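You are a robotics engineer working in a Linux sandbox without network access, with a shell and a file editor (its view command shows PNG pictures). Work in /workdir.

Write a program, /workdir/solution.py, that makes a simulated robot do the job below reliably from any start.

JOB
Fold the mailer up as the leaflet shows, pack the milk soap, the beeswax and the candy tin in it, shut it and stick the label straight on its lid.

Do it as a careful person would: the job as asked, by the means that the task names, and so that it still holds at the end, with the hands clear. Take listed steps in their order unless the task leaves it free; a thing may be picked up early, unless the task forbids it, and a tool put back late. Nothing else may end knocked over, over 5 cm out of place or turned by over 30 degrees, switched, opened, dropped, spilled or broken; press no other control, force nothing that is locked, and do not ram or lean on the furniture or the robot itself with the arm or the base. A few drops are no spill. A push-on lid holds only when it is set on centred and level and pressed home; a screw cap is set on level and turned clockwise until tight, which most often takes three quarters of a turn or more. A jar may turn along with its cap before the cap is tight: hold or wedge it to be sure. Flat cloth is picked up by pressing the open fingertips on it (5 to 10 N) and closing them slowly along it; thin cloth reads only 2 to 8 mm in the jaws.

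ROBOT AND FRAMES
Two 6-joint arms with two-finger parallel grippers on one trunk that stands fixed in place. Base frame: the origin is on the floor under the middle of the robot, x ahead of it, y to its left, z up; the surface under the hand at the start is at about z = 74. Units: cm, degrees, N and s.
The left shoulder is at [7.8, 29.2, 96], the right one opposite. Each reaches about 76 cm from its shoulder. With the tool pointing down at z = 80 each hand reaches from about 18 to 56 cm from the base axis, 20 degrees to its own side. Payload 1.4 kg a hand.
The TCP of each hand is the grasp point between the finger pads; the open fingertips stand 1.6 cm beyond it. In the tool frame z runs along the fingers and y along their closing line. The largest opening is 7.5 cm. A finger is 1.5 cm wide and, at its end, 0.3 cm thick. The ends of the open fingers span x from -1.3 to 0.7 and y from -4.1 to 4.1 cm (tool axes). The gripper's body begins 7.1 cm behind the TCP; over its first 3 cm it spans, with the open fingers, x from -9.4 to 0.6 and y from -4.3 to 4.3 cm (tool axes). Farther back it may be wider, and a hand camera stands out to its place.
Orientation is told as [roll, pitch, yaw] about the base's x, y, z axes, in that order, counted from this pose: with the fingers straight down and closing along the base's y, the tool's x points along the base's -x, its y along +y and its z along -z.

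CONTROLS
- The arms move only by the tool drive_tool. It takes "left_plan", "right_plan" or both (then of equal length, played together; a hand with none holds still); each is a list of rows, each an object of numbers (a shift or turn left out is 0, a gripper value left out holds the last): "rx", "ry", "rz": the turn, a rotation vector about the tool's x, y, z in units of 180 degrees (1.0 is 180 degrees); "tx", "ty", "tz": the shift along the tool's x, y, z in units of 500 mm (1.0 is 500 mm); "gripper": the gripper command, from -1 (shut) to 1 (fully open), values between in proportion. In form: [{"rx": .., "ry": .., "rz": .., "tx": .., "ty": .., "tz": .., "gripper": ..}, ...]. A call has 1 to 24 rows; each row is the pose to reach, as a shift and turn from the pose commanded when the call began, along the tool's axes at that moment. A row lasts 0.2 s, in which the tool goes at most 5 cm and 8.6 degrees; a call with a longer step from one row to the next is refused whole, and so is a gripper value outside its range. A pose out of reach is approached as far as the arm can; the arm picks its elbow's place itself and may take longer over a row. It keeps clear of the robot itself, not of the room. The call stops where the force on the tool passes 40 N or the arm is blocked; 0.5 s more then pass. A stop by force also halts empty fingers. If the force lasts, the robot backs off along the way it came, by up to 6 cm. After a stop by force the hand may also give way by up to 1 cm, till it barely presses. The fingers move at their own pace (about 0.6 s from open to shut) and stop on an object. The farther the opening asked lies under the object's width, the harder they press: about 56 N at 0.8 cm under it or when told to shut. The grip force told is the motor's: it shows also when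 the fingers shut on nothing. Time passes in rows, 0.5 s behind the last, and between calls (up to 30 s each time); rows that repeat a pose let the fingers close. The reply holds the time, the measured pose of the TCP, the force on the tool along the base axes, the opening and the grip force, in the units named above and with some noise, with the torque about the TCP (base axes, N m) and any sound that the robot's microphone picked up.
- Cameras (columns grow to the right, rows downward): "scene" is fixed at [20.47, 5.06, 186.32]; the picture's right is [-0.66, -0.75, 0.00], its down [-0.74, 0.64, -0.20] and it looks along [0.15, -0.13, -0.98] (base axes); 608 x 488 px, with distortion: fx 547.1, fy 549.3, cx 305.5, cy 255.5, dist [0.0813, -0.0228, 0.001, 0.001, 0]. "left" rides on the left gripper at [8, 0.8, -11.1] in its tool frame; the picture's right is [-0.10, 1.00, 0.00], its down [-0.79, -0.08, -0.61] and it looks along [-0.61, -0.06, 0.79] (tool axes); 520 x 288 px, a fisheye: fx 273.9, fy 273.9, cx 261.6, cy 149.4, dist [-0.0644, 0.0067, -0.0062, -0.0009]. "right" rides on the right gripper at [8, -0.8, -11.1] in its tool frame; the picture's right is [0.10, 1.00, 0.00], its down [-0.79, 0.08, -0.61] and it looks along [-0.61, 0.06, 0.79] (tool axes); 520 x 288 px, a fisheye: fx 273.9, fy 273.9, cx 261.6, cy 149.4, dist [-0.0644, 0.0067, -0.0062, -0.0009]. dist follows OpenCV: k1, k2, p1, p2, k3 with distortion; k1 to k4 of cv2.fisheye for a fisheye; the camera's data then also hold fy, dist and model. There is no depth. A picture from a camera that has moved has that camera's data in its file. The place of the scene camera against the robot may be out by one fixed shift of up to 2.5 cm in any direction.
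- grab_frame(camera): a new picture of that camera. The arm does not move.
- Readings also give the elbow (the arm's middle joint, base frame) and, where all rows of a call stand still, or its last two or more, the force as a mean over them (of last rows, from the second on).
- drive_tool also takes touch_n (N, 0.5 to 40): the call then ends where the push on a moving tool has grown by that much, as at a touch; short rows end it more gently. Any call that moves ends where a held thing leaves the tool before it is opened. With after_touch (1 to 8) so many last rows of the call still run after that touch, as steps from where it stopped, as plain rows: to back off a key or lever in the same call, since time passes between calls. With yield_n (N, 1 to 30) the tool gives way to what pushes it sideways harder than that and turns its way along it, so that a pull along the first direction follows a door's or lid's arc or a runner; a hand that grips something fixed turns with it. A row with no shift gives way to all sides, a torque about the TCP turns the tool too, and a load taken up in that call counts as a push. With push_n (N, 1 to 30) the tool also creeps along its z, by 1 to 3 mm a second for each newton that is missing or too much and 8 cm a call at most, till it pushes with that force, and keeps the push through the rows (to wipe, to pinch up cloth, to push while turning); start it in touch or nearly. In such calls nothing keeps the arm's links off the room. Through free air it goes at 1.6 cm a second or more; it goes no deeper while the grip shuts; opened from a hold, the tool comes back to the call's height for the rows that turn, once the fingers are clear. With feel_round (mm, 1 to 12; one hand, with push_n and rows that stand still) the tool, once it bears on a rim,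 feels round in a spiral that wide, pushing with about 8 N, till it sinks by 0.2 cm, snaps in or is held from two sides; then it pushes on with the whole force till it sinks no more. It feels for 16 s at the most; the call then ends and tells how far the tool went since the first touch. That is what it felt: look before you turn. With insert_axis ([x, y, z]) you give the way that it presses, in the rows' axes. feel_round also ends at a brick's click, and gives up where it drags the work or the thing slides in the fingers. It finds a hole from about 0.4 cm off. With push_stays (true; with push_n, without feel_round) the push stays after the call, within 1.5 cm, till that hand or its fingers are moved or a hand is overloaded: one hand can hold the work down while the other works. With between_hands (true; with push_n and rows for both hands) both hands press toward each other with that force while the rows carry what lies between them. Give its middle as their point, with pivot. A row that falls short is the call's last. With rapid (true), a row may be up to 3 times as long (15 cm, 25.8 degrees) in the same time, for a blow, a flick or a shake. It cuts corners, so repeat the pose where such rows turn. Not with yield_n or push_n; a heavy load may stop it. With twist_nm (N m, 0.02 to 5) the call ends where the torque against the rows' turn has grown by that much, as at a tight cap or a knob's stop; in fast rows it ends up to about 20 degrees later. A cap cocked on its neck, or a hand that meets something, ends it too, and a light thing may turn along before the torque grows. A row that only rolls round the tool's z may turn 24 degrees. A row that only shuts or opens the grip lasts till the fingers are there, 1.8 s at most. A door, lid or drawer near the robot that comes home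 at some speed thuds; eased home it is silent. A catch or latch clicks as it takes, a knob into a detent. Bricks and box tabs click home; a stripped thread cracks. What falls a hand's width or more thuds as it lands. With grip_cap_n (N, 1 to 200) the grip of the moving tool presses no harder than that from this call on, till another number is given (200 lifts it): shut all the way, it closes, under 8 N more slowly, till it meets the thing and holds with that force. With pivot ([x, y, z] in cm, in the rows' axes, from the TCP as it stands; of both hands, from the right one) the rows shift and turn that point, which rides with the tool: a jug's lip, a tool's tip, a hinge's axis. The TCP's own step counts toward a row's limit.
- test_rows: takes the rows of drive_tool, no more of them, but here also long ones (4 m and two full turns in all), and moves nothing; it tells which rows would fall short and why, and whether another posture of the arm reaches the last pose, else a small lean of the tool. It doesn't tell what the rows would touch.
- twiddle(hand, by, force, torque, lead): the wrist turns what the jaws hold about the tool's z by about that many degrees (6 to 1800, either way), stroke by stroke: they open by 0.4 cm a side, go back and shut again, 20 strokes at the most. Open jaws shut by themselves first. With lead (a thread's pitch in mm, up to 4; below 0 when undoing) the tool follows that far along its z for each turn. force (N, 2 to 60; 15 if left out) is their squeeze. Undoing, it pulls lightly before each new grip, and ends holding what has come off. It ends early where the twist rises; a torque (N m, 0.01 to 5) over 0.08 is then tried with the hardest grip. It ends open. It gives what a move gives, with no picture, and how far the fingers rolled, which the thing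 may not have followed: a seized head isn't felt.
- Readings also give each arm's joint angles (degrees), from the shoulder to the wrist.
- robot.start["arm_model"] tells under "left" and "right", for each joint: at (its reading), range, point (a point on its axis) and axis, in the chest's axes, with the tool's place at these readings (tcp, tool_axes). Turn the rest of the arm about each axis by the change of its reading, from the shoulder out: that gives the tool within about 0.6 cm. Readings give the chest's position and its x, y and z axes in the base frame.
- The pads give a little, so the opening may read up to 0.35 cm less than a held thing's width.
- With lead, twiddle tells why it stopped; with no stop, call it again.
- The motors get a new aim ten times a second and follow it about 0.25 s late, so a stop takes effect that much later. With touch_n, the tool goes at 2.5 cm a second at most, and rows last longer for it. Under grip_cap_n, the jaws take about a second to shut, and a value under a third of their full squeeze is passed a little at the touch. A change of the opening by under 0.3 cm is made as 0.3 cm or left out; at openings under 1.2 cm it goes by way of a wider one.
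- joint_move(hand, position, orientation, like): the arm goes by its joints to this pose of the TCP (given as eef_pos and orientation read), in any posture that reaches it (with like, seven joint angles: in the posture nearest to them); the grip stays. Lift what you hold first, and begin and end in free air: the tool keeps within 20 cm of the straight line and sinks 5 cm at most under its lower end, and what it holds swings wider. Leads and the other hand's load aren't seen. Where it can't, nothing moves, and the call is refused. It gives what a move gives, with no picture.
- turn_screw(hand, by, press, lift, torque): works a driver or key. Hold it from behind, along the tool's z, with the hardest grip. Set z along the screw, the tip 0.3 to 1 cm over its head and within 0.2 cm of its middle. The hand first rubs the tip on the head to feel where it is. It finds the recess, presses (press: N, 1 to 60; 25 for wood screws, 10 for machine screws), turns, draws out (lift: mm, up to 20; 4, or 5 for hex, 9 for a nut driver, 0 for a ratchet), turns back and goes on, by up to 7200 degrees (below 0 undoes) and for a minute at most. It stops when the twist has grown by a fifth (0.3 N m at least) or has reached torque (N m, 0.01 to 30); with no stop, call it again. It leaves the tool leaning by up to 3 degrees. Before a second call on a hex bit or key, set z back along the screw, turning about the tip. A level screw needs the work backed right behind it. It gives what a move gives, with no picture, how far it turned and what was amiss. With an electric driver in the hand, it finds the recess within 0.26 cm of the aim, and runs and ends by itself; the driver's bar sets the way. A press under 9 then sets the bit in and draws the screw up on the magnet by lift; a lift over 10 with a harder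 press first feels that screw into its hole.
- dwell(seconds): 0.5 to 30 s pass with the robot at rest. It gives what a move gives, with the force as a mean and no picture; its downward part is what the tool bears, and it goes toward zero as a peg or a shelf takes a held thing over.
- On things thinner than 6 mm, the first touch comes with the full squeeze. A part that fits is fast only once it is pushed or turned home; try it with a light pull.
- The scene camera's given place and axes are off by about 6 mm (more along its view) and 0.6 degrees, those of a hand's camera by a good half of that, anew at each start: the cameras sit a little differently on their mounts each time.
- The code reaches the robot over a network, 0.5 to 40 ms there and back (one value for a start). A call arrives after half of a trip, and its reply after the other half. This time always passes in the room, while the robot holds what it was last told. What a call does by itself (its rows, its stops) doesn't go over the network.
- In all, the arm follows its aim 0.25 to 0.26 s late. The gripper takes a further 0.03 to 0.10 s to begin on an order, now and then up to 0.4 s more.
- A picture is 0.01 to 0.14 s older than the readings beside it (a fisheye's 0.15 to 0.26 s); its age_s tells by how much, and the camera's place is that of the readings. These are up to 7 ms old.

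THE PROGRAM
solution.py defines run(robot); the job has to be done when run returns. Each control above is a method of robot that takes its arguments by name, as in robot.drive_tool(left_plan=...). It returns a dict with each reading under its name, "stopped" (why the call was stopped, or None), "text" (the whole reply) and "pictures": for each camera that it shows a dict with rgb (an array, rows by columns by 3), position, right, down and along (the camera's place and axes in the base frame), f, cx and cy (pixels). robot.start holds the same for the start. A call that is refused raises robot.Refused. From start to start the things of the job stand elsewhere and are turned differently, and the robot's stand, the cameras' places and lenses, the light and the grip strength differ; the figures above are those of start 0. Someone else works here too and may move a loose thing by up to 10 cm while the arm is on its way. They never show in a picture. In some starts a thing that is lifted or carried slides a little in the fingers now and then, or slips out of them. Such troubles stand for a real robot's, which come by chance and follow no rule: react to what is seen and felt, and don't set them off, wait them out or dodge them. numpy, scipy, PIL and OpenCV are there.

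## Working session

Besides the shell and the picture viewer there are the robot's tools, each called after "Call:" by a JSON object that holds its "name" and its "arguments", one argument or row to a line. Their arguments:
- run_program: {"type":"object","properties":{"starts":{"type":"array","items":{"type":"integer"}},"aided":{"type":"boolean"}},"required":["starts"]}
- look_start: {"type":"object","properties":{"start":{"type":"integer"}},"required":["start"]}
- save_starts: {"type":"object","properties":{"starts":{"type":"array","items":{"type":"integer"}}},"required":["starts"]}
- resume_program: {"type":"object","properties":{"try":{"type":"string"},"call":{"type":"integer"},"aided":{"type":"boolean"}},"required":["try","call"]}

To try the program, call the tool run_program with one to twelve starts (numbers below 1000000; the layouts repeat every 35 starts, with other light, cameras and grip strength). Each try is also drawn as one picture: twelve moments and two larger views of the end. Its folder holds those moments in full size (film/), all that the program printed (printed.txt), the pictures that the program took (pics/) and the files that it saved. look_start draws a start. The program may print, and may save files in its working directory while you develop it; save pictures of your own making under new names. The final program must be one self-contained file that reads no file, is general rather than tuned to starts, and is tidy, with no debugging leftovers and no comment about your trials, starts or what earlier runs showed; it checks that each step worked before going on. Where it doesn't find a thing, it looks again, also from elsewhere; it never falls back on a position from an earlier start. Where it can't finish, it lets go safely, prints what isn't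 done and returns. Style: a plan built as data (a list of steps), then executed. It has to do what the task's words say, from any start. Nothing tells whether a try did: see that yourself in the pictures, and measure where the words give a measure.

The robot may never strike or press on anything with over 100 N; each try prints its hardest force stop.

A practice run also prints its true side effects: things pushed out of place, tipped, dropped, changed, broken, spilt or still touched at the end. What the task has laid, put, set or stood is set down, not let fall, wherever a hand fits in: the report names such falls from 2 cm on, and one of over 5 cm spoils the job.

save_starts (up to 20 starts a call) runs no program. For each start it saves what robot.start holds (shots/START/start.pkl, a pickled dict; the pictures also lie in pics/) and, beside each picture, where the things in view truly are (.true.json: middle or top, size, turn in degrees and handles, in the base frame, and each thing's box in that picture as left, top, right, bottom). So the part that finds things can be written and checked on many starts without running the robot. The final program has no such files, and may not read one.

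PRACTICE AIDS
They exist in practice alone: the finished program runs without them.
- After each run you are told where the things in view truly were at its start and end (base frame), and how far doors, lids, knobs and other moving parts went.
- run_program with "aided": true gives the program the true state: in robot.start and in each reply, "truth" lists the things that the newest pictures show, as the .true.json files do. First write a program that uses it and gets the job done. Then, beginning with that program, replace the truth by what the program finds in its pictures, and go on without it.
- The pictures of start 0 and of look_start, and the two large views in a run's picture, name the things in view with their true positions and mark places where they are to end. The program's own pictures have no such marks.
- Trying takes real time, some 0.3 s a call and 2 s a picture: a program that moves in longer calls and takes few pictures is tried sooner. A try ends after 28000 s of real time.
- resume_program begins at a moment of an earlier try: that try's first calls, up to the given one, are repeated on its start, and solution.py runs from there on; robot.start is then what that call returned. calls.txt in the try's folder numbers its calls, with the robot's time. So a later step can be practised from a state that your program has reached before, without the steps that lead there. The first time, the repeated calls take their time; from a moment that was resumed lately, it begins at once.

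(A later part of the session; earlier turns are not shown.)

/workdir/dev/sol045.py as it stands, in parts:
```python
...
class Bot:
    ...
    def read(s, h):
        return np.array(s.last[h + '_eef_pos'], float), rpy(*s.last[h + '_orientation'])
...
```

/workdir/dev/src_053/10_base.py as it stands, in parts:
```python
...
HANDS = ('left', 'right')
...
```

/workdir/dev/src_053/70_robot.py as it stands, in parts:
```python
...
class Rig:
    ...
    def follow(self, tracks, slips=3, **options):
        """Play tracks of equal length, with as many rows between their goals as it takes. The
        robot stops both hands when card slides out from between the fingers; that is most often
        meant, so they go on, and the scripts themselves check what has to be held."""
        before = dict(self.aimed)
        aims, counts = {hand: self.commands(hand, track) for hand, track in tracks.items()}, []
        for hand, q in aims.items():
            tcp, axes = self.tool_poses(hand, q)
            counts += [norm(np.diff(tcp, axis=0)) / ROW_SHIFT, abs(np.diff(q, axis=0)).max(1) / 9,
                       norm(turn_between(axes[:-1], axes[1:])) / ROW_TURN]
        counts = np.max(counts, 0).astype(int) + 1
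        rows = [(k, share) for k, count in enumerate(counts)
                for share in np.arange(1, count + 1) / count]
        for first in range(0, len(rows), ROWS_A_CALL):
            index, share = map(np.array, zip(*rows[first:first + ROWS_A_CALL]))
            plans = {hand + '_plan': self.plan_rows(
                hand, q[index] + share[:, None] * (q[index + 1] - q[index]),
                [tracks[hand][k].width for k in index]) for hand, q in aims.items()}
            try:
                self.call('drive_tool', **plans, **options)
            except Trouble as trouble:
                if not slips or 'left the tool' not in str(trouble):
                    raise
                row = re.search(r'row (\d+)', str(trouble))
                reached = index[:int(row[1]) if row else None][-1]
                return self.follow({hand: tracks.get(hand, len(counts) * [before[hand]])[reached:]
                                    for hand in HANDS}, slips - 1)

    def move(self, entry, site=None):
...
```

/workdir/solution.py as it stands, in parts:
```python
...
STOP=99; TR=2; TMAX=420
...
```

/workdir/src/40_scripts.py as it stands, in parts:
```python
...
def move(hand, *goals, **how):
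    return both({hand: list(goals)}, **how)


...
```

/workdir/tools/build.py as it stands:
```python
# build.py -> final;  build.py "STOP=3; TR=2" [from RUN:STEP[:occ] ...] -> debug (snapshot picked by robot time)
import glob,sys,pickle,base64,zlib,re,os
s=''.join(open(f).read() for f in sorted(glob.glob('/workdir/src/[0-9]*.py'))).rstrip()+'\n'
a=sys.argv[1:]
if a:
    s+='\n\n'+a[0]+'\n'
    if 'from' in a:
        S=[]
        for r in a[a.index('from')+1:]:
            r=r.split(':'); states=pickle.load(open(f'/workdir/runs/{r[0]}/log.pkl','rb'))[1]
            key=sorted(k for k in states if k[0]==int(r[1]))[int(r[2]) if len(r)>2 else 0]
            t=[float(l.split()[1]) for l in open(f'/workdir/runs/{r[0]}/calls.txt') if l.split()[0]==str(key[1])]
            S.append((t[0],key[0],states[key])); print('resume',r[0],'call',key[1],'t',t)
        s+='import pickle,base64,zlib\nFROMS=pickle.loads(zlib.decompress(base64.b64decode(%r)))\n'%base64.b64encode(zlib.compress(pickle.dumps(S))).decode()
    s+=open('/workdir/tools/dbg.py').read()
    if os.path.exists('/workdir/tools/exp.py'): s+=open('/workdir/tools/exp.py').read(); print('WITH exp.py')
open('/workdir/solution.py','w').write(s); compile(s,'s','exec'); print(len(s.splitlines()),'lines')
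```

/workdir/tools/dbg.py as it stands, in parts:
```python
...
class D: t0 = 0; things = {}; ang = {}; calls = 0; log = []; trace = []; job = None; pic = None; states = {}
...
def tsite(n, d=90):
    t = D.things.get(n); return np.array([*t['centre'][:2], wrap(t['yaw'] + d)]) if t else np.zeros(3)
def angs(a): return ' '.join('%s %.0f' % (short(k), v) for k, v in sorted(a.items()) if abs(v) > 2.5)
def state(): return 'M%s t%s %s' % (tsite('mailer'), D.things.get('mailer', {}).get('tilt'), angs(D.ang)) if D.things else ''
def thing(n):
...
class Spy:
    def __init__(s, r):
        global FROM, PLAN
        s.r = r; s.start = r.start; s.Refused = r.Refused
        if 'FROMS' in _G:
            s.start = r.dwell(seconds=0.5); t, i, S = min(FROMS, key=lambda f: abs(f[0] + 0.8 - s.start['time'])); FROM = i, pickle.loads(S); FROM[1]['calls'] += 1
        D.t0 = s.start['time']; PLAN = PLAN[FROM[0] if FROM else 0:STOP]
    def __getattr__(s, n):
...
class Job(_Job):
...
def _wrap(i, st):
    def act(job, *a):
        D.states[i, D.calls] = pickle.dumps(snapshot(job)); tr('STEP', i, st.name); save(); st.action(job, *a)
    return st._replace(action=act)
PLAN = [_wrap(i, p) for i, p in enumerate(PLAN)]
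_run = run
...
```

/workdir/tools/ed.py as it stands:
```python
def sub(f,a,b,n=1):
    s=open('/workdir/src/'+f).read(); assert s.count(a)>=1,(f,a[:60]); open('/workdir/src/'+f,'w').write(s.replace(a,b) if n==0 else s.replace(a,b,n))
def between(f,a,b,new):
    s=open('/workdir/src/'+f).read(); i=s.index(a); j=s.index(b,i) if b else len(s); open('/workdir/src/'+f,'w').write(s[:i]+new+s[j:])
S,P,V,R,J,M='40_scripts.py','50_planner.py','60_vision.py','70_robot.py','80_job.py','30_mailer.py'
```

```bash
cd /workdir; cut -c1-330 runs/054_start0/trace.txt | sed -e 's/Lbe 90 Lfe 90 Li 86 Lo 90 Lt 93 //; s/Rbe 90 Rfe 90 Ri 90 Ro 90 Rt 89 //' | head -60; cat /tmp/sites.txt; cat /tmp/dry.txt | cut -c1-200
```

```text
 870 #406 STEP 25 shut the lid with its wings and its flap inside
 879 #408    travel l [50.3 13.9 86.9] | M[43.4 -3.9  0. ] t0 back 89 front 90 Lbe 90 Lfe 90 Li 91 Lo 90 Lt 89 Rt 89 Rw 3
 885 #410    travel r [ 50.  -21.5  86.9] | M[43.4 -3.9  0. ] t0 back 89 front 90 Lbe 90 Lfe 90 Li 91 Lo 90 Lt 89 Rbe 90 Ri 90 Ro 90 Rt 89 Rw 3
 887 #412    l [ 6.2 12.1 12.9] err[-0.  -0.1  0. ] F[-1  1  0] w3.46 g0 r [  6.2 -12.1  12.9] err[-0.1 -0.1 -0. ] F[0 0 0] w3.34 g0 | M[43.4 -3.9  0. ] t0 back 89 front 90 Lbe 90 Lfe 90 Li 91 Lo 90 Lt 89 Rbe 90 Ri 90 Ro 90 Rt 89 Rw 3 
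 888 #413    l [ 6.2 12.1 12.9] err[ 0.1 -0.1  0.1] F[1 1 1] w0.22 g56 r [  6.2 -12.1  12.9] err[-0. -0. -0.] F[-1 -1  0] w0.22 g56 | M[43.4 -3.8  0. ] t0 back 89 front 90 Lbe 90 Lfe 90 Li 91 Lo 90 Lt 89 Rbe 90 Ri 90 Ro 90 Rt 89 
 891 #414    l [ 3.2 11.  13. ] err[ 0.2 -0.1  0. ] F[ 2 -1 -1] w0.22 g56 r [  3.2 -11.   13. ] err[ 0.1 -0.   0.1] F[2 1 0] w0.22 g56 | M[43.5 -3.9  0. ] t0 back 89 front 90 Lbe 90 Lfe 90 Li 91 Lo 90 Lt 89 Lw 44 Rbe 90 Ri 90 Ro 90 Rt 89 Rw 45 
 895 #415    l [ 0.3  7.9 11.6] err[-0.  -0.1  0.1] F[0 1 4] w0.22 g56 r [ 0.3 -7.9 11.6] err[-0.1 -0.1 -0. ] F[ 2  0 -1] w0.22 g56 | M[43.5 -3.9  0. ] t0 back 89 front 90 Lbe 90 Lfe 90 Li 91 Lo 90 Lt 89 Lw 94 lid 14 Rbe 90 Ri 90 Ro 90 Rt 89 Rw 94 
 896 #416    l [-0.8  7.9 10.1] err[ 0.  -0.2  0.1] F[0 0 3] w0.22 g56 r [-0.8 -7.9 10.1] err[-0.2 -0.2 -0. ] F[ 0 -1  0] w0.22 g56 | M[43.6 -4.  -1. ] t0 back 89 front 90 Lbe 90 Lfe 90 Li 91 Lo 90 Lt 89 Lw 95 lid 14 Rw 94 
 898 #417    l [-1.3  8.1  8.7] err[ 0.2 -0.2  0.2] F[0 1 3] w0.22 g56 r [-1.3 -8.1  8.7] err[-0.1 -0.3  0. ] F[ 1  0 -1] w0.22 g57 | M[43.7 -4.  -1. ] t0 back 89 front 90 Lbe 90 Lfe 90 Li 91 Lo 90 Lt 89 Lw 92 lid 14 Rw 92 
 900 #418    r [-1.3 -8.1  8.7] err[-0.2 -0.3 -0.1] F[1 0 1] w1.42 g0 | M[43.7 -4.  -1. ] t0 back 89 front 90 Lbe 90 Lfe 90 Li 91 Lo 90 Lt 89 Lw 92 lid 14 Rw 88 
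 901 #419    r [-5.7 -8.   9.9] err[-0.1  0.1 -0. ] F[ 1  0 -3] w1.42 g0 | M[43.7 -4.  -1. ] t0 back 89 front 90 Lbe 90 Lfe 90 Li 91 Lo 90 Lt 89 Lw 92 lid 40 Rw 88 
 909 #421    r [-4.6 -2.  21.2] err[-0.3 -0.1 -0.2] F[-1  0  0] w2.02 g0 | M[43.7 -3.9  0. ] t0 back 91 front 90 Lbe 90 Lfe 90 Li 91 Lo 90 Lt 89 Lw 92 lid 40 Rw 88 
 910 #422    r [-4.6 -2.  19. ] err[0.  0.1 0.1] F[0 0 1] w2.02 g0 | M[43.7 -3.9  0. ] t0 back 91 front 90 Lbe 90 Lfe 90 Li 91 Lo 90 Lt 89 Lw 91 lid 40 Rw 88 
 911 #423    l [-1.3  8.1  8.7] err[0.1 0.  0.1] F[0 1 1] w1.42 g0 | M[43.7 -3.9  0. ] t0 back 91 front 90 Lbe 90 Lfe 90 Li 91 Lo 90 Lt 89 Lw 88 lid 40 Rw 88 
 912 #424    l [-5.8  8.   9.6] err[-0.   0.2 -0.1] F[ 1 -1 -1] w1.42 g0 | M[43.7 -3.9  0. ] t0 back 91 front 90 Lbe 90 Lfe 90 Li 91 Lo 90 Lt 89 Lw 88 lid 40 Rw 88 
 915 #425    l [-6.  12.5  9.5] err[-0.1  0.1 -0.3] F[-1  0  3] w0.0 g43 | M[43.7 -3.9  0. ] t0 back 91 front 90 Lbe 90 Lfe 90 Li 91 Lo 90 Lt 89 Lw 88 lid 40 Rw 88 
 919 #426    l [-3.5  6.9  6.4] err[-0.1  0.2 -0.2] F[-1 -1 14] w0.0 g43 | M[43.7 -4.  -1. ] t0 back 91 front 90 Lbe 90 Lfe 90 Li 90 Lo 90 Lt 90 Lw 89 lid 40 Rw 88 
 921 #427    r [-6.3  0.  17.4] err[-0.5 -0.4 -0.5] F[ 3 -1  1] w6.0 g0 | M[43.7 -4.  -1. ] t0 back 91 front 90 Lbe 90 Lfe 90 Li 88 Lo 90 Lt 92 Lw 89 lid 48 Rw 88 tuck 10 
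 922 #428    r [-6.9 -0.  16.3] err[-0.5 -0.4 -0.7] F[0 0 4] w6.0 g0 | M[43.6 -4.  -1. ] t0 back 91 front 90 Lbe 90 Lfe 90 Li 86 Lo 90 Lt 94 Lw 89 lid 48 Rw 88 tuck 24 
 924 #429    r [-7.3 -0.  15.1] err[-0.3 -0.4 -0.6] F[2 0 5] w6.0 g0 | M[43.6 -4.  -1. ] t0 back 91 front 90 Lbe 90 Lfe 90 Li 86 Lo 90 Lt 94 Lw 89 lid 48 Rw 88 tuck 36 
 925 #430    r [-7.2  0.  13.9] err[-0.2 -0.5 -0.8] F[ 0 -1  3] w6.02 g0 | M[43.6 -4.  -1. ] t0 back 91 front 90 Lbe 90 Lfe 90 Li 86 Lo 90 Lt 94 Lw 89 lid 48 Rw 88 tuck 51 
 926 #431    r [-6.9  0.  12.6] err[-0.1 -0.5 -0.4] F[-1  0  3] w5.76 g1 | M[43.6 -4.  -1. ] t0 back 91 front 90 Lbe 90 Lfe 90 Li 86 Lo 90 Lt 94 Lw 89 lid 48 Rw 88 tuck 61 
 927 #432    r [-6.1 -0.  11.6] err[-0.2 -0.6  0. ] F[-4 -1  4] w5.76 g2 | M[43.7 -4.  -1. ] t0 back 91 front 90 Lbe 90 Lfe 90 Li 86 Lo 90 Lt 94 Lw 88 lid 50 Rw 88 tuck 69 
 928 #433    r [-5.2  0.  10.8] err[ 0.1 -0.6 -0.1] F[-1  0  3] w5.47 g1 | M[43.7 -4.  -1. ] t0 back 91 front 90 Lbe 90 Lfe 90 Li 86 Lo 90 Lt 94 Lw 88 lid 51 Rw 88 tuck 87 
 930 #434    r [-4.   0.  10.4] err[ 0.2 -0.5  0.2] F[-1 -1  3] w4.63 g1 | M[43.7 -4.  -1. ] t0 back 91 front 90 Lbe 90 Lfe 90 Li 86 Lo 90 Lt 94 Lw 88 lid 50 Rw 88 tuck 106 
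 930 #435 SLIP stopped in row 2 (right hand): the held  M[44. -4. -2.] t0 back 91 front 90 Lw 88 lid 46 Rw 88 tuck 110
 933 #436    r [-1.4 -0.2 11.7] err[0. 0. 0.] F[-1 -1  2] w3.98 g2 | M[44.1 -4.  -2. ] t0 back 91 front 90 Lw 88 lid 46 Rw 88 tuck 111 
 933 #436 TROUBLE stopped in row 3 (left hand): the arm was blocked (hand on something outside); the commanded pose is now the measured one | M[44.1 -4.  -2. ] t0 back 91 front 90 Lw 88 lid 46 Rw 88 tuck 111
 934 #438    l [-3.6  6.8  6.9] err[ 0.2 -0.1  0.5] F[0 0 2] w1.2 g0 | M[44.1 -4.  -2. ] t0 back 91 front 90 Lw 88 lid 46 Rw 88 tuck 110 
 936 #439    l [-8.   9.9 10.6] err[-0.2  0.4 -0.7] F[ 1  0 -2] w1.2 g0 | M[44.1 -4.  -2. ] t0 back 90 front 90 Lw 88 lid 46 Rw 88 tuck 110 
 937 #440    r [-1.4 -0.2 11.7] err[-0.2  0.  -0.1] F[-1 -1  2] w5.18 g0 | M[44.5 -4.  -2. ] t0 back 90 front 90 Lw 88 lid 46 Rw 88 tuck 99 
 939 #441    r [-3.3 -2.7 17.8] err[-0.5  0.2 -0.5] F[-1  0 -2] w5.18 g0 | M[44.5 -4.1 -2. ] t0 back 90 front 90 Lw 85 lid 28 Rw 85 tuck 63 
 946 #443    travel l [21.6 45.6 99. ] | M[44.5 -4.1 -2. ] t0 back 90 front 90 Lw 85 lid 28 Rw 85 tuck 63
 951 #444    travel r [ 21.6 -45.6  99. ] | M[44.5 -4.1 -2. ] t0 back 90 front 90 Lw 85 lid 28 Rw 85 tuck 63
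 953 #447    travel l [21.6 45.6 99. ] | M[44.5 -4.1 -2. ] t0 back 90 front 90 Lw 85 lid 28 Rw 85 tuck 63
 954 #448    travel r [ 21.6 -45.6  99. ] | M[44.5 -4.1 -2. ] t0 back 90 front 90 Lw 85 lid 28 Rw 85 tuck 63
 959 #449    travel r [ 43.  -23.1  90.7] | M[44.5 -4.1 -2. ] t0 back 91 front 90 Lw 85 lid 28 Rw 85 tuck 63
 965 #452    travel r [ 21.6 -45.6  99. ] | M[44.5 -4.1 -2. ] t0 back 91 front 90 Lw 85 lid 28 Rw 85 tuck 63
 965 #453  LOOK [44.8 -4.1 -2. ] Lw 89 lid 29 Rw 85 tuck 61 | d [0.3 0.  0. ] M[44.5 -4.1 -2. ] t0 back 91 front 90 Lw 85 lid 28 Rw 85 tuck 63
 965 #453 STEP 28 press the label down
 974 #455    travel l [46.8 -4.1 83.1] | M[52.4 -6.7 -3. ] t0 back 91 front 90 Lw 89 lid 74 Rw 89 tuck 63
 977 #456    l [ 2.  -2.2  7.9] err[0.1 0.1 0.1] F[-3  1  0] w3.31 g0 | M[52.5 -6.8 -3. ] t0 back 91 front 91 Lw 89 lid 85 Rw 89 tuck 49 
 980 #457    l [2.  0.  7.9] err[ 0.1 -0.5  0.1] F[-2  0 -1] w3.31 g0 | M[52.5 -6.8 -3. ] t0 back 91 front 91 Lw 89 lid 85 Rw 89 tuck 49 
 983 #458    l [2.  2.2 7.9] err[ 0.1 -0.6  0. ] F[-2  0 -1] w3.31 g0 | M[52.7 -6.  -5. ] t0 back 91 front 91 Lw 89 lid 86 Rw 89 tuck 49 
 987 #459    l [-2.  -2.2  7.9] err[0.2 0.  0.1] F[-2  0 -1] w3.31 g0 | M[50.3 -7.8  8. ] t0 back 91 front 91 Lw 89 lid 84 Rw 89 tuck 49 
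 990 #460    l [-2.  -0.   7.9] err[-0.7  0.6 -0.5] F[-1  0  0] w3.29 g0 | M[52.3 -8.2  5. ] t0 back 91 front 91 Lw 88 lid 65 Rw 88 tuck 71 
 994 #461    l [-2.   2.2  7.9] err[-0.4  0.5 -0.7] F[ 0  1 -1] w3.31 g0 | M[52.9 -8.4  3. ] t0 back 90 front 91 Lw 88 lid 57 Rw 88 tuck 62 
 994 #462    l [-2.   2.2 10.6] err[ 0.1  0.3 -0.2] F[-1  0 -1] w3.31 g0 | M[52.9 -8.4  3. ] t0 back 90 front 91 Lw 88 lid 55 Rw 88 tuck 60 
1001 #464    travel l [21.6 45.6 99. ] | M[52.9 -8.4  3. ] t0 back 90 front 91 Lw 88 lid 55 Rw 88 tuck 60
1001 #465  LOOK [53.3 -8.4  3. ] Lw 89 lid 58 Rw 84 tuck 67 | d [ 0.4 -0.   0. ] M[52.9 -8.4  3. ] t0 back 90 front 91 Lw 88 lid 55 Rw 88 tuck 60
1001 #465  LABEL None expected [0.  0.  6.6] label inM [-14.8 -35.9   7.5] yaw -27 tilt 0
1001 #465 TROUBLE the label is not on the lid | M[52.9 -8.4  3. ] t0 back 90 front 91 Lw 88 lid 55 Rw 88 tuck 60
1003 #469    travel l [21.6 45.6 99. ] | M[52.9 -8.4  3. ] t0 back 90 front 91 Lw 88 lid 55 Rw 88 tuck 60
1004 #470    travel r [ 21.6 -45.6  99. ] | M[52.9 -8.4  3. ] t0 back 90 front 91 Lw 88 lid 55 Rw 88 tuck 60
1008 #471    travel r [ 52.4 -24.6  95.3] | M[52.9 -8.4  3. ] t0 back 90 front 91 Lw 88 lid 55 Rw 88 tuck 60
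1014 #474    travel r [ 21.6 -45.6  99. ] | M[52.9 -8.4  3. ] t0 back 90 front 91 Lw 88 lid 55 Rw 88 tuck 60
1014 #475  LOOK [53.3 -8.4  3.2] Lw 89 lid 56 Rw 82 tuck 59 | d [ 0.4 -0.   0.2] M[52.9 -8.4  3. ] t0 back 90 front 91 Lw 88 lid 55 Rw 88 tuck 60
1014 #475 STEP 28 press the label down
1019 #476    travel l [55.3 -8.3 83.1] | M[ 53.2 -14.9   7. ] t0 back 91 front 91 Lw 88 lid 56 Rw 88 tuck 60
1023 #477    l [ 2.  -2.2  7.9] err[-2.5  2.3 -0.7] F[1 0 0] w3.31 g0 | M[ 53.6 -17.    7. ] t0 back 91 front 91 Lw 88 lid 65 Rw 88 tuck 60 
 0 e20  | [42  8 96]  1.00 | [ 50   2 -12]  1.00 | [48 -4  6]  1.00 | [44  0  0]  0.91
 1 e15  | [42 16 96]  1.00 | [44  4  0]  1.00 | [50  0 12]  1.00 | [46 -4  0]  0.03
 2 e26  | [44  8 90]  1.00 | [42 10  6]  1.00 | [50  2 12]  1.00 | [46  0  0]  0.63
 3 e30  | [44  6 90]  1.00 | [40 12  6]  1.00 | [50  0 12]  1.00 | [44  0  0]  1.00
 4 e18  | [40 14 90]  1.00 | [44  6  0]  1.00 | [50  0 12]  1.00 | [44  2  0]  1.00
 5 e16  | [38 14 90] -0.09 | [40 16  6]  1.00 | [44 -4  0]  1.00 | [46  0  0]  1.00
 6 e20  | [42  6 90]  1.00 | [40 12  6]  1.00 | [48 -4  6]  1.00 | [46 -2  0]  1.00
 7 e20  | [40  4 90]  1.00 | [48  4 -6]  1.00 | [44 -6  0]  1.00 | [46  0  0]  0.59
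 8 e26  | [42  4 90]  1.00 | [44  8  0]  1.00 | [50  0 12]  1.00 | [46  0  0]  1.00
 9 e15  | [42 16 96]  0.81 | [42  6  6]  1.00 | [50  2 12]  1.00 | [46 -2  0]  1.00
10 e18  | [42 14 96]  0.92 | [38 16 12]  0.16 | [48 -4  6]  1.00 | [46 -4  0]  0.30
11 e20  | [42  8 90]  1.00 | [40 12  6]  1.00 | [44 -4  0]  1.00 | [44 -2  0]  0.38
12 e29  | [42 -4 90]  1.00 | [44  6  0]  1.00 | [50  0 12]  1.00 | [44  0  0]  1.00
13 e21  | [42 16 96]  0.12 | [36 20 18]  0.05 | [54  2 18]  1.00 | [46  2  0]  1.00
14 e19  | [40  0 90]  1.00 | [44  6  0]  1.00 | [50 -2 12]  1.00 | [46  0  0]  1.00
15 e16  | [42 16 96]  1.00 | [40 12  6]  1.00 | [46  0  6]  1.00 | [44  2  0]  1.00
16 e34  | [48  6 90]  1.00 | [42 10  0]  1.00 | [46 -4  6]  1.00 | [46  0  0]  1.00
17 e16  | [40 12 90]  0.56 | [40 12  6]  1.00 | [50  0 12]  1.00 | [44  0  0]  1.00
18 e20  | [42  6 96]  1.00 | [44  8  0]  1.00 | [50  2 12]  1.00 | [46  0  0]  1.00
19 e30  | [44  8 96]  1.00 | [42 10  0]  1.00 | [50 -2 12]  1.00 | [44 -2  0]  0.76
20 e25  | [40 14 96]  1.00 | [40 16  0] -0.18 | [52  4 18]  1.00 | [44  2  0]  1.00
21 e30  | [46  6 90]  1.00 | [42 10  0]  1.00 | [50  0 12]  1.00 | [44  0  0]  1.00
22 e26  | [44 10 90]  1.00 | [40 14  6]  1.00 | [48 -4  6]  1.00 | [46 -6  0]  0.01
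23 e20  | [42 12 90]  1.00 | [44  8  0]  1.00 | [48 -4  6]  1.00 | [46 -4  0]  0.79
24 e28  | [42 -2 90]  1.00 | [ 52   0 -12]  1.00 | [48 -4  6]  1.00 | [46 -2  0]  0.68
25 e16  | [42 16 96]  0.31 | [44  2  0]  1.00 | [48 -2  6]  1.00 | [46  0  0]  1.00
26 e36  | [48  4 90]  1.00 | [44 10  0]  1.00 | [46  2  6]  1.00 | [46  2  0] -0.01
27 e20  | [40  6 90]  1.00 | [40 12  6]  1.00 | [50  0 12]  1.00 | [44  0  0]  1.00
28 e18  | [42 12 90]  1.00 | [40 12  6]  1.00 | [50  2 12]  1.00 | [44  0  0]  0.91
29 e31  | [44 -2 96]  1.00 | [ 50   0 -12]  1.00 | [50  2 12]  1.00 | [44  0  0]  0.71
30 e30  | [46  0 90]  1.00 | [ 50   0 -12]  1.00 | [50  0 12]  1.00 | [44  2  0]  1.00
31 e30  | [44  8 90]  1.00 | [ 52  -4 -18]  1.00 | [48 -4  6]  1.00 | [44  0  0]  0.84
32 e30  | [44  4 90]  1.00 | [42 10  0]  1.00 | [48 -4  6]  1.00 | [44  0  0]  1.00
33 e14  | [38  8 90]  0.30 | [40 14  6]  1.00 | [44 -6  0]  1.00 | [44  0  0]  1.00
34 e24  | [42 12 90]  1.00 | [38 16 12]  0.85 | [50  2 12]  1.00 | [46  0  0]  0.95
   peel [LabelHold(yaw=10, side=1), 36, 8]
The label lies 0.1 cm off the middle of the lid, turned by 0 degrees.
The mailer is folded, packed, shut and labelled.
== 1 sim 972s cpu 126s calls 394 pics 80 [42 14 96] [44  8  0] [44  8  0] [46 -4  0] [46 -4  0] mbc
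   peel [LabelHold(yaw=0, side=-1), 20, 8]
The label lies 0.1 cm off the middle of the lid, turned by 0 degrees.
The mailer is folded, packed, shut and labelled.
== 2 sim 904s cpu 81s calls 363 pics 75 [42  8 90] [42 10  6] [50  0 12] [46 -2  0] [46 -2  0] bc
   peel [LabelHold(yaw=0, side=-1), 28, 4]
The label lies 0.1 cm off the middle of the lid, turned by 0 degrees.
The mailer is folded, packed, shut and labelled.
== 3 sim 920s cpu 73s calls 367 pics 75 [44  6 90] [40 12  6] [52  2 18] [44  2  0] [44  2  0] mb
   peel [LabelHold(yaw=20, side=1), 28, 8]
The label lies 0.1 cm off the middle of the lid, turned by 0 degrees.
The mailer is folded, packed, shut and labelled.
== 4 sim 873s cpu 60s calls 350 pics 73 [40 10 90] [46  6 -6] [50  0 12] [44  2  0] [44  2  0] mb
   peel [LabelHold(yaw=0, side=-1), 28, 4]
The label lies 0.1 cm off the middle of the lid, turned by 1 degrees.
The mailer is folded, packed, shut and labelled.
== 5 sim 955s cpu 100s calls 385 pics 79 [38 14 90] [40 16  6] [42  0  0] [44  0  0] [44  0  0] mbc
 turn the blank across the table              94s cpu 52.5 trunk/M -0.8
   peel [LabelHold(yaw=10, side=1), 20, 4]
The label lies 0.0 cm off the middle of the lid, turned by 0 degrees.
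The mailer is folded, packed, shut and labelled.
== 6 sim 897s cpu 86s calls 365 pics 75 [42  6 90] [40 12  6] [50  4 12] [46 -2  0] [46 -2  0] mc
   peel [LabelHold(yaw=0, side=-1), 20, 8]
The label lies 0.2 cm off the middle of the lid, turned by 0 degrees.
The mailer is folded, packed, shut and labelled.
== 7 sim 889s cpu 73s calls 358 pics 72 [40  0 96] [44  6  0] [44  6  0] [46  0  0] [46  0  0] b
   peel [LabelHold(yaw=0, side=-1), 20, 8]
The label lies 0.1 cm off the middle of the lid, turned by 1 degrees.
The mailer is folded, packed, shut and labelled.
== 8 sim 918s cpu 87s calls 375 pics 76 [42  6 90] [44  8  0] [44  8  0] [44  0  0] [44  0  0] mbc
 turn the blank across the table             128s cpu 27.6 trunk/M -1.7
   peel [LabelHold(yaw=0, side=-1), 20, 8]
The label lies 0.0 cm off the middle of the lid, turned by 0 degrees.
The mailer is folded, packed, shut and labelled.
== 9 sim 935s cpu 62s calls 381 pics 76 [42 16 96] [44 10  0] [44 10  0] [46  0  0] [46  0  0] mbbc
 turn the blank across the table              94s cpu 23.8 trunk/M -0.8
   peel [LabelHold(yaw=0, side=-1), 20, 4]
The label lies 0.1 cm off the middle of the lid, turned by 0 degrees.
The mailer is folded, packed, shut and labelled.
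== 10 sim 908s cpu 63s calls 369 pics 75 [42 14 96] [38 16 12] [50  4 12] [46 -4  0] [46 -4  0] mbc
   peel [LabelHold(yaw=-10, side=-1), 52, 8]
The label lies 0.1 cm off the middle of the lid, turned by 0 degrees.
The mailer is folded, packed, shut and labelled.
== 11 sim 891s cpu 66s calls 366 pics 75 [42 10 90] [40 12  6] [50  2 12] [44 -2  0] [44 -2  0] mbc
   peel [LabelHold(yaw=0, side=-1), 20, 8]
The label lies 0.0 cm off the middle of the lid, turned by 0 degrees.
The mailer is folded, packed, shut and labelled.
== 12 sim 862s cpu 83s calls 351 pics 72 [46 -2 90] [40  4  6] [50 -2 12] [44  0  0] [44  0  0] M
   peel [LabelHold(yaw=0, side=-1), 20, 8]
The label lies 0.1 cm off the middle of the lid, turned by 0 degrees.
The mailer is folded, packed, shut and labelled.
== 13 sim 997s cpu 131s calls 396 pics 80 [42 16 96] [36 20 18] [54  2 18] [46  2  0] [46  2  0] mbc
   peel [LabelHold(yaw=20, side=1), 52, 4]
The label lies 0.1 cm off the middle of the lid, turned by 0 degrees.
The mailer is folded, packed, shut and labelled.
== 14 sim 870s cpu 58s calls 350 pics 72 [40  6 90] [44  8  0] [44  8  0] [46  0  0] [46  0  0] bc
   peel [LabelHold(yaw=30, side=1), 52, 8]
 peel the label off                           15s cpu  1.6 trunk/M -1.3
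The label lies 0.1 cm off the middle of the lid, turned by 0 degrees.
The mailer is folded, packed, shut and labelled.
== 15 sim 992s cpu 126s calls 396 pics 81 [42 14 96] [40 14  6] [46  0  6] [44  2  0] [44  2  0] mbc
   peel [LabelHold(yaw=0, side=-1), 20, 8]
The label lies 0.1 cm off the middle of the lid, turned by 0 degrees.
The mailer is folded, packed, shut and labelled.
== 16 sim 954s cpu 85s calls 385 pics 76 [48  6 90] [42 12  0] [42 12  0] [46  0  0] [46  0  0] CcB
   peel [LabelHold(yaw=20, side=1), 28, 8]
The label lies 0.1 cm off the middle of the lid, turned by 0 degrees.
The mailer is folded, packed, shut and labelled.
== 17 sim 981s cpu 126s calls 385 pics 80 [40 14 90] [40 12  6] [50  0 12] [44  0  0] [44  0  0] mc
   peel [LabelHold(yaw=0, side=-1), 36, 8]
The label lies 0.0 cm off the middle of the lid, turned by 0 degrees.
The mailer is folded, packed, shut and labelled.
== 18 sim 879s cpu 62s calls 356 pics 72 [42 14 96] [44  8  0] [44  8  0] [46  0  0] [46  0  0] mb
   peel [LabelHold(yaw=0, side=-1), 28, 4]
The label lies 0.1 cm off the middle of the lid, turned by 0 degrees.
The mailer is folded, packed, shut and labelled.
== 19 sim 915s cpu 92s calls 368 pics 74 [  44    6 -264] [  42   10 -360] [  42   10 -360] [  44   -2 -360] [  44   -2 -360] m
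   peel [LabelHold(yaw=0, side=-1), 20, 4]
The label lies 0.1 cm off the middle of the lid, turned by 0 degrees.
The mailer is folded, packed, shut and labelled.
== 20 sim 932s cpu 90s calls 371 pics 76 [40 14 90] [38 18  6] [50  2 12] [44  2  0] [44  2  0] mc
   peel [LabelHold(yaw=0, side=-1), 20, 8]
The label lies 0.1 cm off the middle of the lid, turned by 0 degrees.
The mailer is folded, packed, shut and labelled.
== 21 sim 890s cpu 58s calls 365 pics 74 [44  4 84] [42 10  0] [42 10  0] [44  0  0] [44  0  0] mbc
   peel [LabelHold(yaw=10, side=1), 36, 8]
The label lies 0.1 cm off the middle of the lid, turned by 0 degrees.
The mailer is folded, packed, shut and labelled.
== 22 sim 878s cpu 61s calls 351 pics 71 [  44   10 -270] [  40   14 -354] [  50    4 -348] [  46   -6 -360] [  46   -6 -360] b
   peel [LabelHold(yaw=-10, side=-1), 20, 8]
The label lies 0.1 cm off the middle of the lid, turned by 0 degrees.
The mailer is folded, packed, shut and labelled.
== 23 sim 930s cpu 101s calls 375 pics 76 [42 12 90] [44  8  0] [44  8  0] [46 -4  0] [46 -4  0] mc
   peel [LabelHold(yaw=-10, side=-1), 20, 4]
The label lies 0.1 cm off the middle of the lid, turned by 0 degrees.
The mailer is folded, packed, shut and labelled.
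== 24 sim 924s cpu 103s calls 381 pics 78 [44 -6 90] [48  4 -6] [50  2 12] [46 -2  0] [46 -2  0] mBb
   peel [LabelHold(yaw=-30, side=-1), 28, 4]
The label lies 0.1 cm off the middle of the lid, turned by 0 degrees.
The mailer is folded, packed, shut and labelled.
== 25 sim 1019s cpu 143s calls 413 pics 84 [42 16 96] [44  8  0] [44  8  0] [46  0  0] [46  0  0] mbcb
   peel [LabelHold(yaw=0, side=-1), 28, 4]
The label lies 0.0 cm off the middle of the lid, turned by 0 degrees.
The mailer is folded, packed, shut and labelled.
== 26 sim 959s cpu 84s calls 392 pics 79 [48  4 90] [44 10  0] [44 10  0] [46  2  0] [46  2  0] cMmB
   peel [LabelHold(yaw=20, side=1), 20, 4]
The label lies 0.1 cm off the middle of the lid, turned by 0 degrees.
The mailer is folded, packed, shut and labelled.
== 27 sim 883s cpu 79s calls 356 pics 74 [40  6 90] [40 12  6] [46  2  6] [44  2  0] [44  2  0] mB
   peel [LabelHold(yaw=0, side=-1), 20, 8]
The label lies 0.0 cm off the middle of the lid, turned by 0 degrees.
The mailer is folded, packed, shut and labelled.
== 28 sim 876s cpu 65s calls 354 pics 72 [42  8 90] [42 10  0] [42 10  0] [44  0  0] [44  0  0] mb
   peel [LabelHold(yaw=0, side=-1), 20, 8]
The label lies 0.0 cm off the middle of the lid, turned by 0 degrees.
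The mailer is folded, packed, shut and labelled.
== 29 sim 930s cpu 104s calls 372 pics 77 [46  0 96] [ 50   0 -12] [50  0 12] [44  0  0] [44  0  0] mc
   peel [LabelHold(yaw=0, side=-1), 20, 8]
The label lies 0.0 cm off the middle of the lid, turned by 0 degrees.
The mailer is folded, packed, shut and labelled.
== 30 sim 868s cpu 59s calls 352 pics 73 [46 -2 84] [ 50   0 -12] [50  0 12] [44  0  0] [44  0  0] bc
Trouble in "roll the left wall over the ears": the left outer stands at only 76 degrees
   peel [LabelHold(yaw=-20, side=-1), 20, 8]
The label lies 0.0 cm off the middle of the lid, turned by 0 degrees.
The mailer is folded, packed, shut and labelled.
== 31 sim 953s cpu 65s calls 383 pics 82 [44  2 90] [ 52  -4 -18] [50 -2 12] [44  2  0] [44  2  0] mbc
   peel [LabelHold(yaw=20, side=1), 20, 8]
The label lies 0.1 cm off the middle of the lid, turned by 0 degrees.
The mailer is folded, packed, shut and labelled.
== 32 sim 903s cpu 77s calls 370 pics 76 [44  6 90] [42 10  0] [42 10  0] [44  0  0] [44  0  0] mbc
   peel [LabelHold(yaw=0, side=-1), 20, 4]
The label lies 0.1 cm off the middle of the lid, turned by 0 degrees.
The mailer is folded, packed, shut and labelled.
== 33 sim 920s cpu 105s calls 374 pics 76 [38  8 90] [40 14  6] [44 -6  0] [44  0  0] [44  0  0] m
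   peel [LabelHold(yaw=0, side=-1), 20, 8]
The label lies 0.1 cm off the middle of the lid, turned by 0 degrees.
The mailer is folded, packed, shut and labelled.
== 34 sim 878s cpu 86s calls 353 pics 73 [42  6 84] [ 44 -16  -6] [46  2  6] [46  2  6] [46  2  6] mb
```

View /workdir/runs/054_start0/film.png

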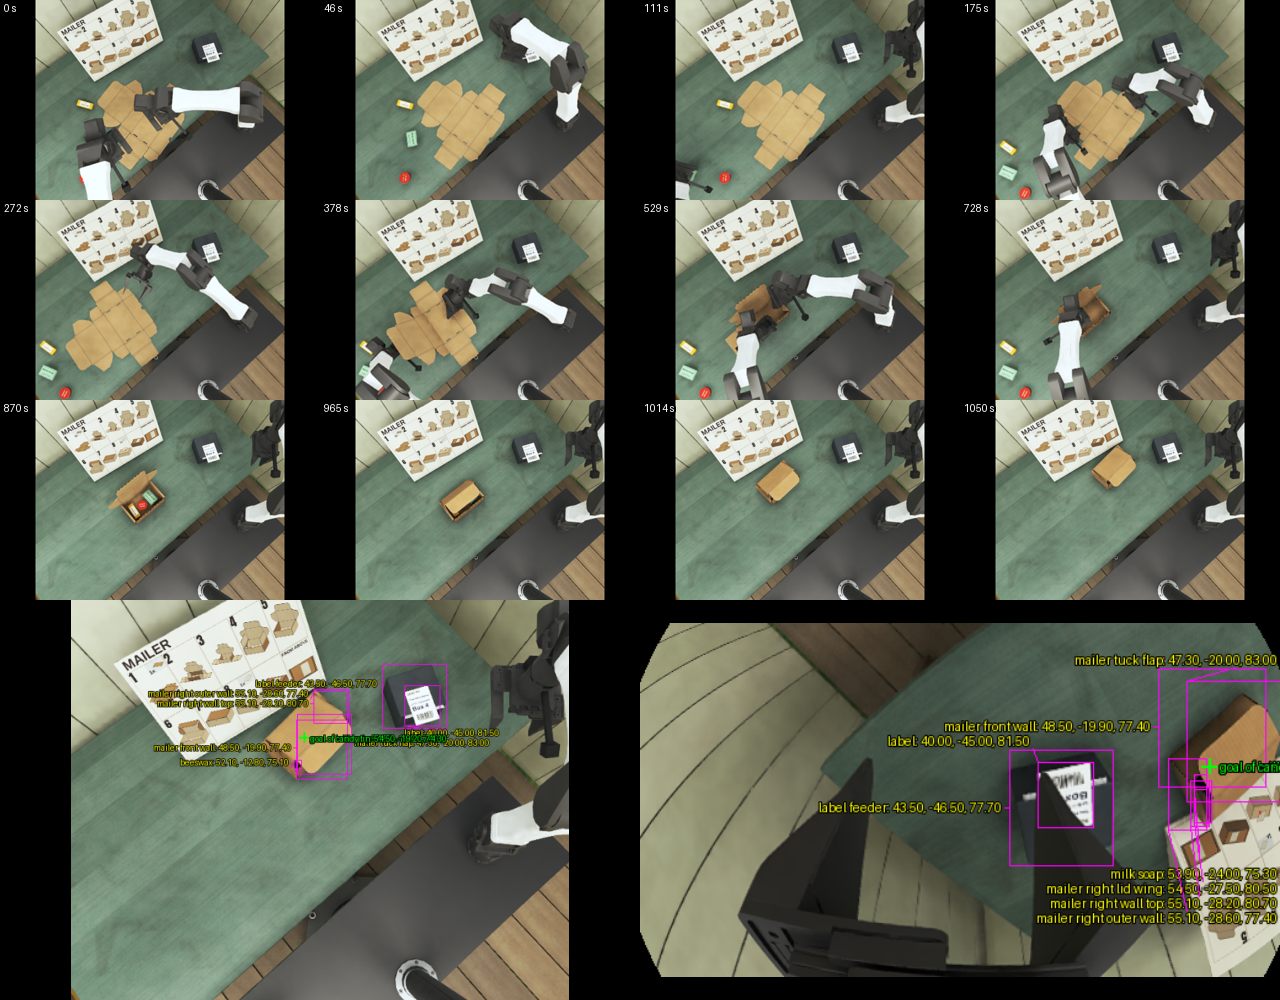

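```bash
cd /workdir; grep -n -E "^43[4-6] " runs/054_start0/calls.txt | cut -c1-400; cat > /tmp/e.py <<'EOF'
exec(open('/workdir/tools/ed.py').read())
sub(R,"""                return self.follow({hand: tracks.get(hand, len(counts) * [before[hand]])[reached:]
                                    for hand in HANDS}, slips - 1)
""","""                for hand in before.keys() - tracks.keys():
                    self.move(move(hand, before[hand], step=0.6))
                return self.follow({hand: track[reached:] for hand, track in tracks.items()},
                                   slips - 1)
""")
EOF
python3 /tmp/e.py
python3 - <<'EOF'
f='/workdir/tools/dbg.py'; s=open(f).read()
s=s.replace("PLAN = PLAN[FROM[0] if FROM else 0:STOP]","PLAN = PLAN[:STOP]; D.skip = FROM[0] if FROM else 0")
s=s.replace("""    def act(job, *a):
        D.states""","""    def act(job, *a):
        if i < D.skip: return
        D.skip = 0
        D.states""")
s=s.replace("def state(): return 'M%s t%s %s' % (tsite('mailer'), D.things.get('mailer', {}).get('tilt'), angs(D.ang)) if D.things else ''",
"def state(): return 'M%s t%s %s' % (tsite('mailer'), D.things.get('mailer', {}).get('tilt'), angs({k: v for k, v in D.ang.items() if len(D.job.clicked) < 2 or 'wing' in k or k in ('lid', 'tuck') or abs(v - 90) > 16})) if D.things else ''")
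open(f,'w').write(s)
EOF
python3 tools/build.py "STOP=99; TR=3; TMAX=420" from 053_start0:25
```

```text
434:434 929.6 s drive_tool
435:435 931.0 s drive_tool
436:436 932.6 s drive_tool
resume 053_start0 call 404 t [869.4]
2615 lines
```

Call:
{"name": "resume_program", "arguments": {
  "try": "053_start0",
  "call": 404,
  "aided": true
}}

```text
start 0: the program ran to its end; ended at 1163 s after 143 calls; force stops 0; side effects: none; picture: runs/055_start0/film.png
truly, at the start (base frame, cm): mailer middle [33.0, 0.0, 74.1], turned -77.0 degrees; milk soap middle [46.2, 25.9, 75.0], turned 151.0 degrees; mailer inside top [33.3, 0.1, 74.3], turned -77.0 degrees; beeswax middle [61.9, 18.4, 74.8], turned 33.0 degrees; candy tin middle [34.1, 38.8, 74.9], turned -42.0 degrees; label middle [40.0, -45.0, 81.5], turned -114.0 degrees; mailer front wall middle [24.3, -2.0, 74.1], turned to 0.0 degrees (shut 90.0, open 0.0); mailer right front ear middle [27.0, -13.2, 74.1], turned to -0.0 degrees (shut 90.0, open 0.0); mailer right outer wall middle [35.8, -12.2, 74.1], turned to -0.0 degrees (shut 90.0, open 0.0); mailer right wall top middle [36.6, -15.7, 74.1], turned to 0.0 degrees (shut 90.0, open 0.0); mailer left front ear middle [21.8, 9.2, 74.1], turned to -0.0 degrees (shut 90.0, open 0.0); mailer left inner wall middle [28.5, 19.2, 74.1], turned to 0.0 degrees (shut 90.0, open 0.0); mailer left wall top middle [29.3, 15.8, 74.1], turned to 0.0 degrees (shut 90.0, open 0.0); mailer left outer wall middle [30.1, 12.3, 74.1], turned to -0.0 degrees (shut 90.0, open 0.0); mailer back wall middle [41.6, 2.0, 74.1], turned to -0.0 degrees (shut 90.0, open 0.0); mailer right inner wall middle [37.4, -19.2, 74.1], turned to 0.0 degrees (shut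 90.0, open 0.0)
truly, at the end (base frame, cm): mailer middle [52.0, -0.6, 74.1], turned -70.0 degrees; milk soap middle [53.0, -5.2, 75.3], turned -159.0 degrees; mailer inside top [52.4, -0.4, 74.3], turned -70.0 degrees; beeswax middle [49.2, 5.0, 75.1], turned 14.0 degrees; candy tin middle [50.4, 0.1, 75.2], turned -106.0 degrees; label middle [40.0, -45.0, 81.5], turned -114.0 degrees; label feeder middle [43.5, -46.5, 77.7], turned -114.0 degrees
truly, parts that move: mailer front wall turns from 90 (shut) to 0 (open) degrees: 0 at the start, 0 to 91.2 on the way, 90.3 at the end; mailer right front ear turns from 90 (shut) to 0 (open) degrees: -0 at the start, -0 to -0 on the way, -0 at the end; mailer right outer wall turns from 90 (shut) to 0 (open) degrees: -0 at the start, -0 to 89.6 on the way, 89.6 at the end; mailer right wall top turns from 90 (shut) to 0 (open) degrees: 0 at the start, 0 to 90.9 on the way, 90.1 at the end; mailer left front ear turns from 90 (shut) to 0 (open) degrees: -0 at the start, -0 to -0 on the way, -0 at the end; mailer left inner wall turns from 90 (shut) to 0 (open) degrees: 0 at the start, 0 to 90.6 on the way, 85.3 at the end; mailer left wall top turns from 90 (shut) to 0 (open) degrees: 0 at the start, 0 to 94.8 on the way, 94 at the end; mailer left outer wall turns from 90 (shut) to 0 (open) degrees: -0 at the start, -0 to 90.4 on the way, 89.6 at the end
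Trouble in "shut the lid with its wings and its flap inside": stopped in row 3 (left hand): the arm was blocked (hand on something outside); the commanded pose is now the measured one
 932 #436 TROUBLE stopped in row 3 (left hand): the arm was blocked (hand on something outside); the commanded pose is now the measured one | M[44.1 -3.9 -2. ] t0 Lw 88 lid 44 Rw 88 tuck 111
Trouble in "shut the lid with its wings and its flap inside": the wings and the flap are not all inside the box
1033 #484 TROUBLE the wings and the flap are not all inside the box | M[45.8 -3.6  3. ] t0 Lw 89 lid 68 Rw 89 tuck 51
Trouble in "shut the lid with its wings and its flap inside": the wings and the flap are not all inside the box
1161 #544 TROUBLE the wings and the flap are not all inside the box | M[52.  -0.6 20. ] t0 Lw 88 lid 52 Rw 88 tuck 64
Not done: shut the lid with its wings and its flap inside; peel the label off; lay the label on the lid; press the label down
1163 #547 END M[52.  -0.6 20. ] t0 Lw 88 lid 52 Rw 88 tuck 64 milk soap inM [-0.6 -4.7  1.3] yaw 1 tilt 0 beeswax inM [-0.7  6.2  1.1] yaw -6 tilt 0 candy tin inM [-1.3  1.2  1.2] yaw 54 tilt 0 label inM [-26.5 -37.6   7.5] yaw -44 tilt 0
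```

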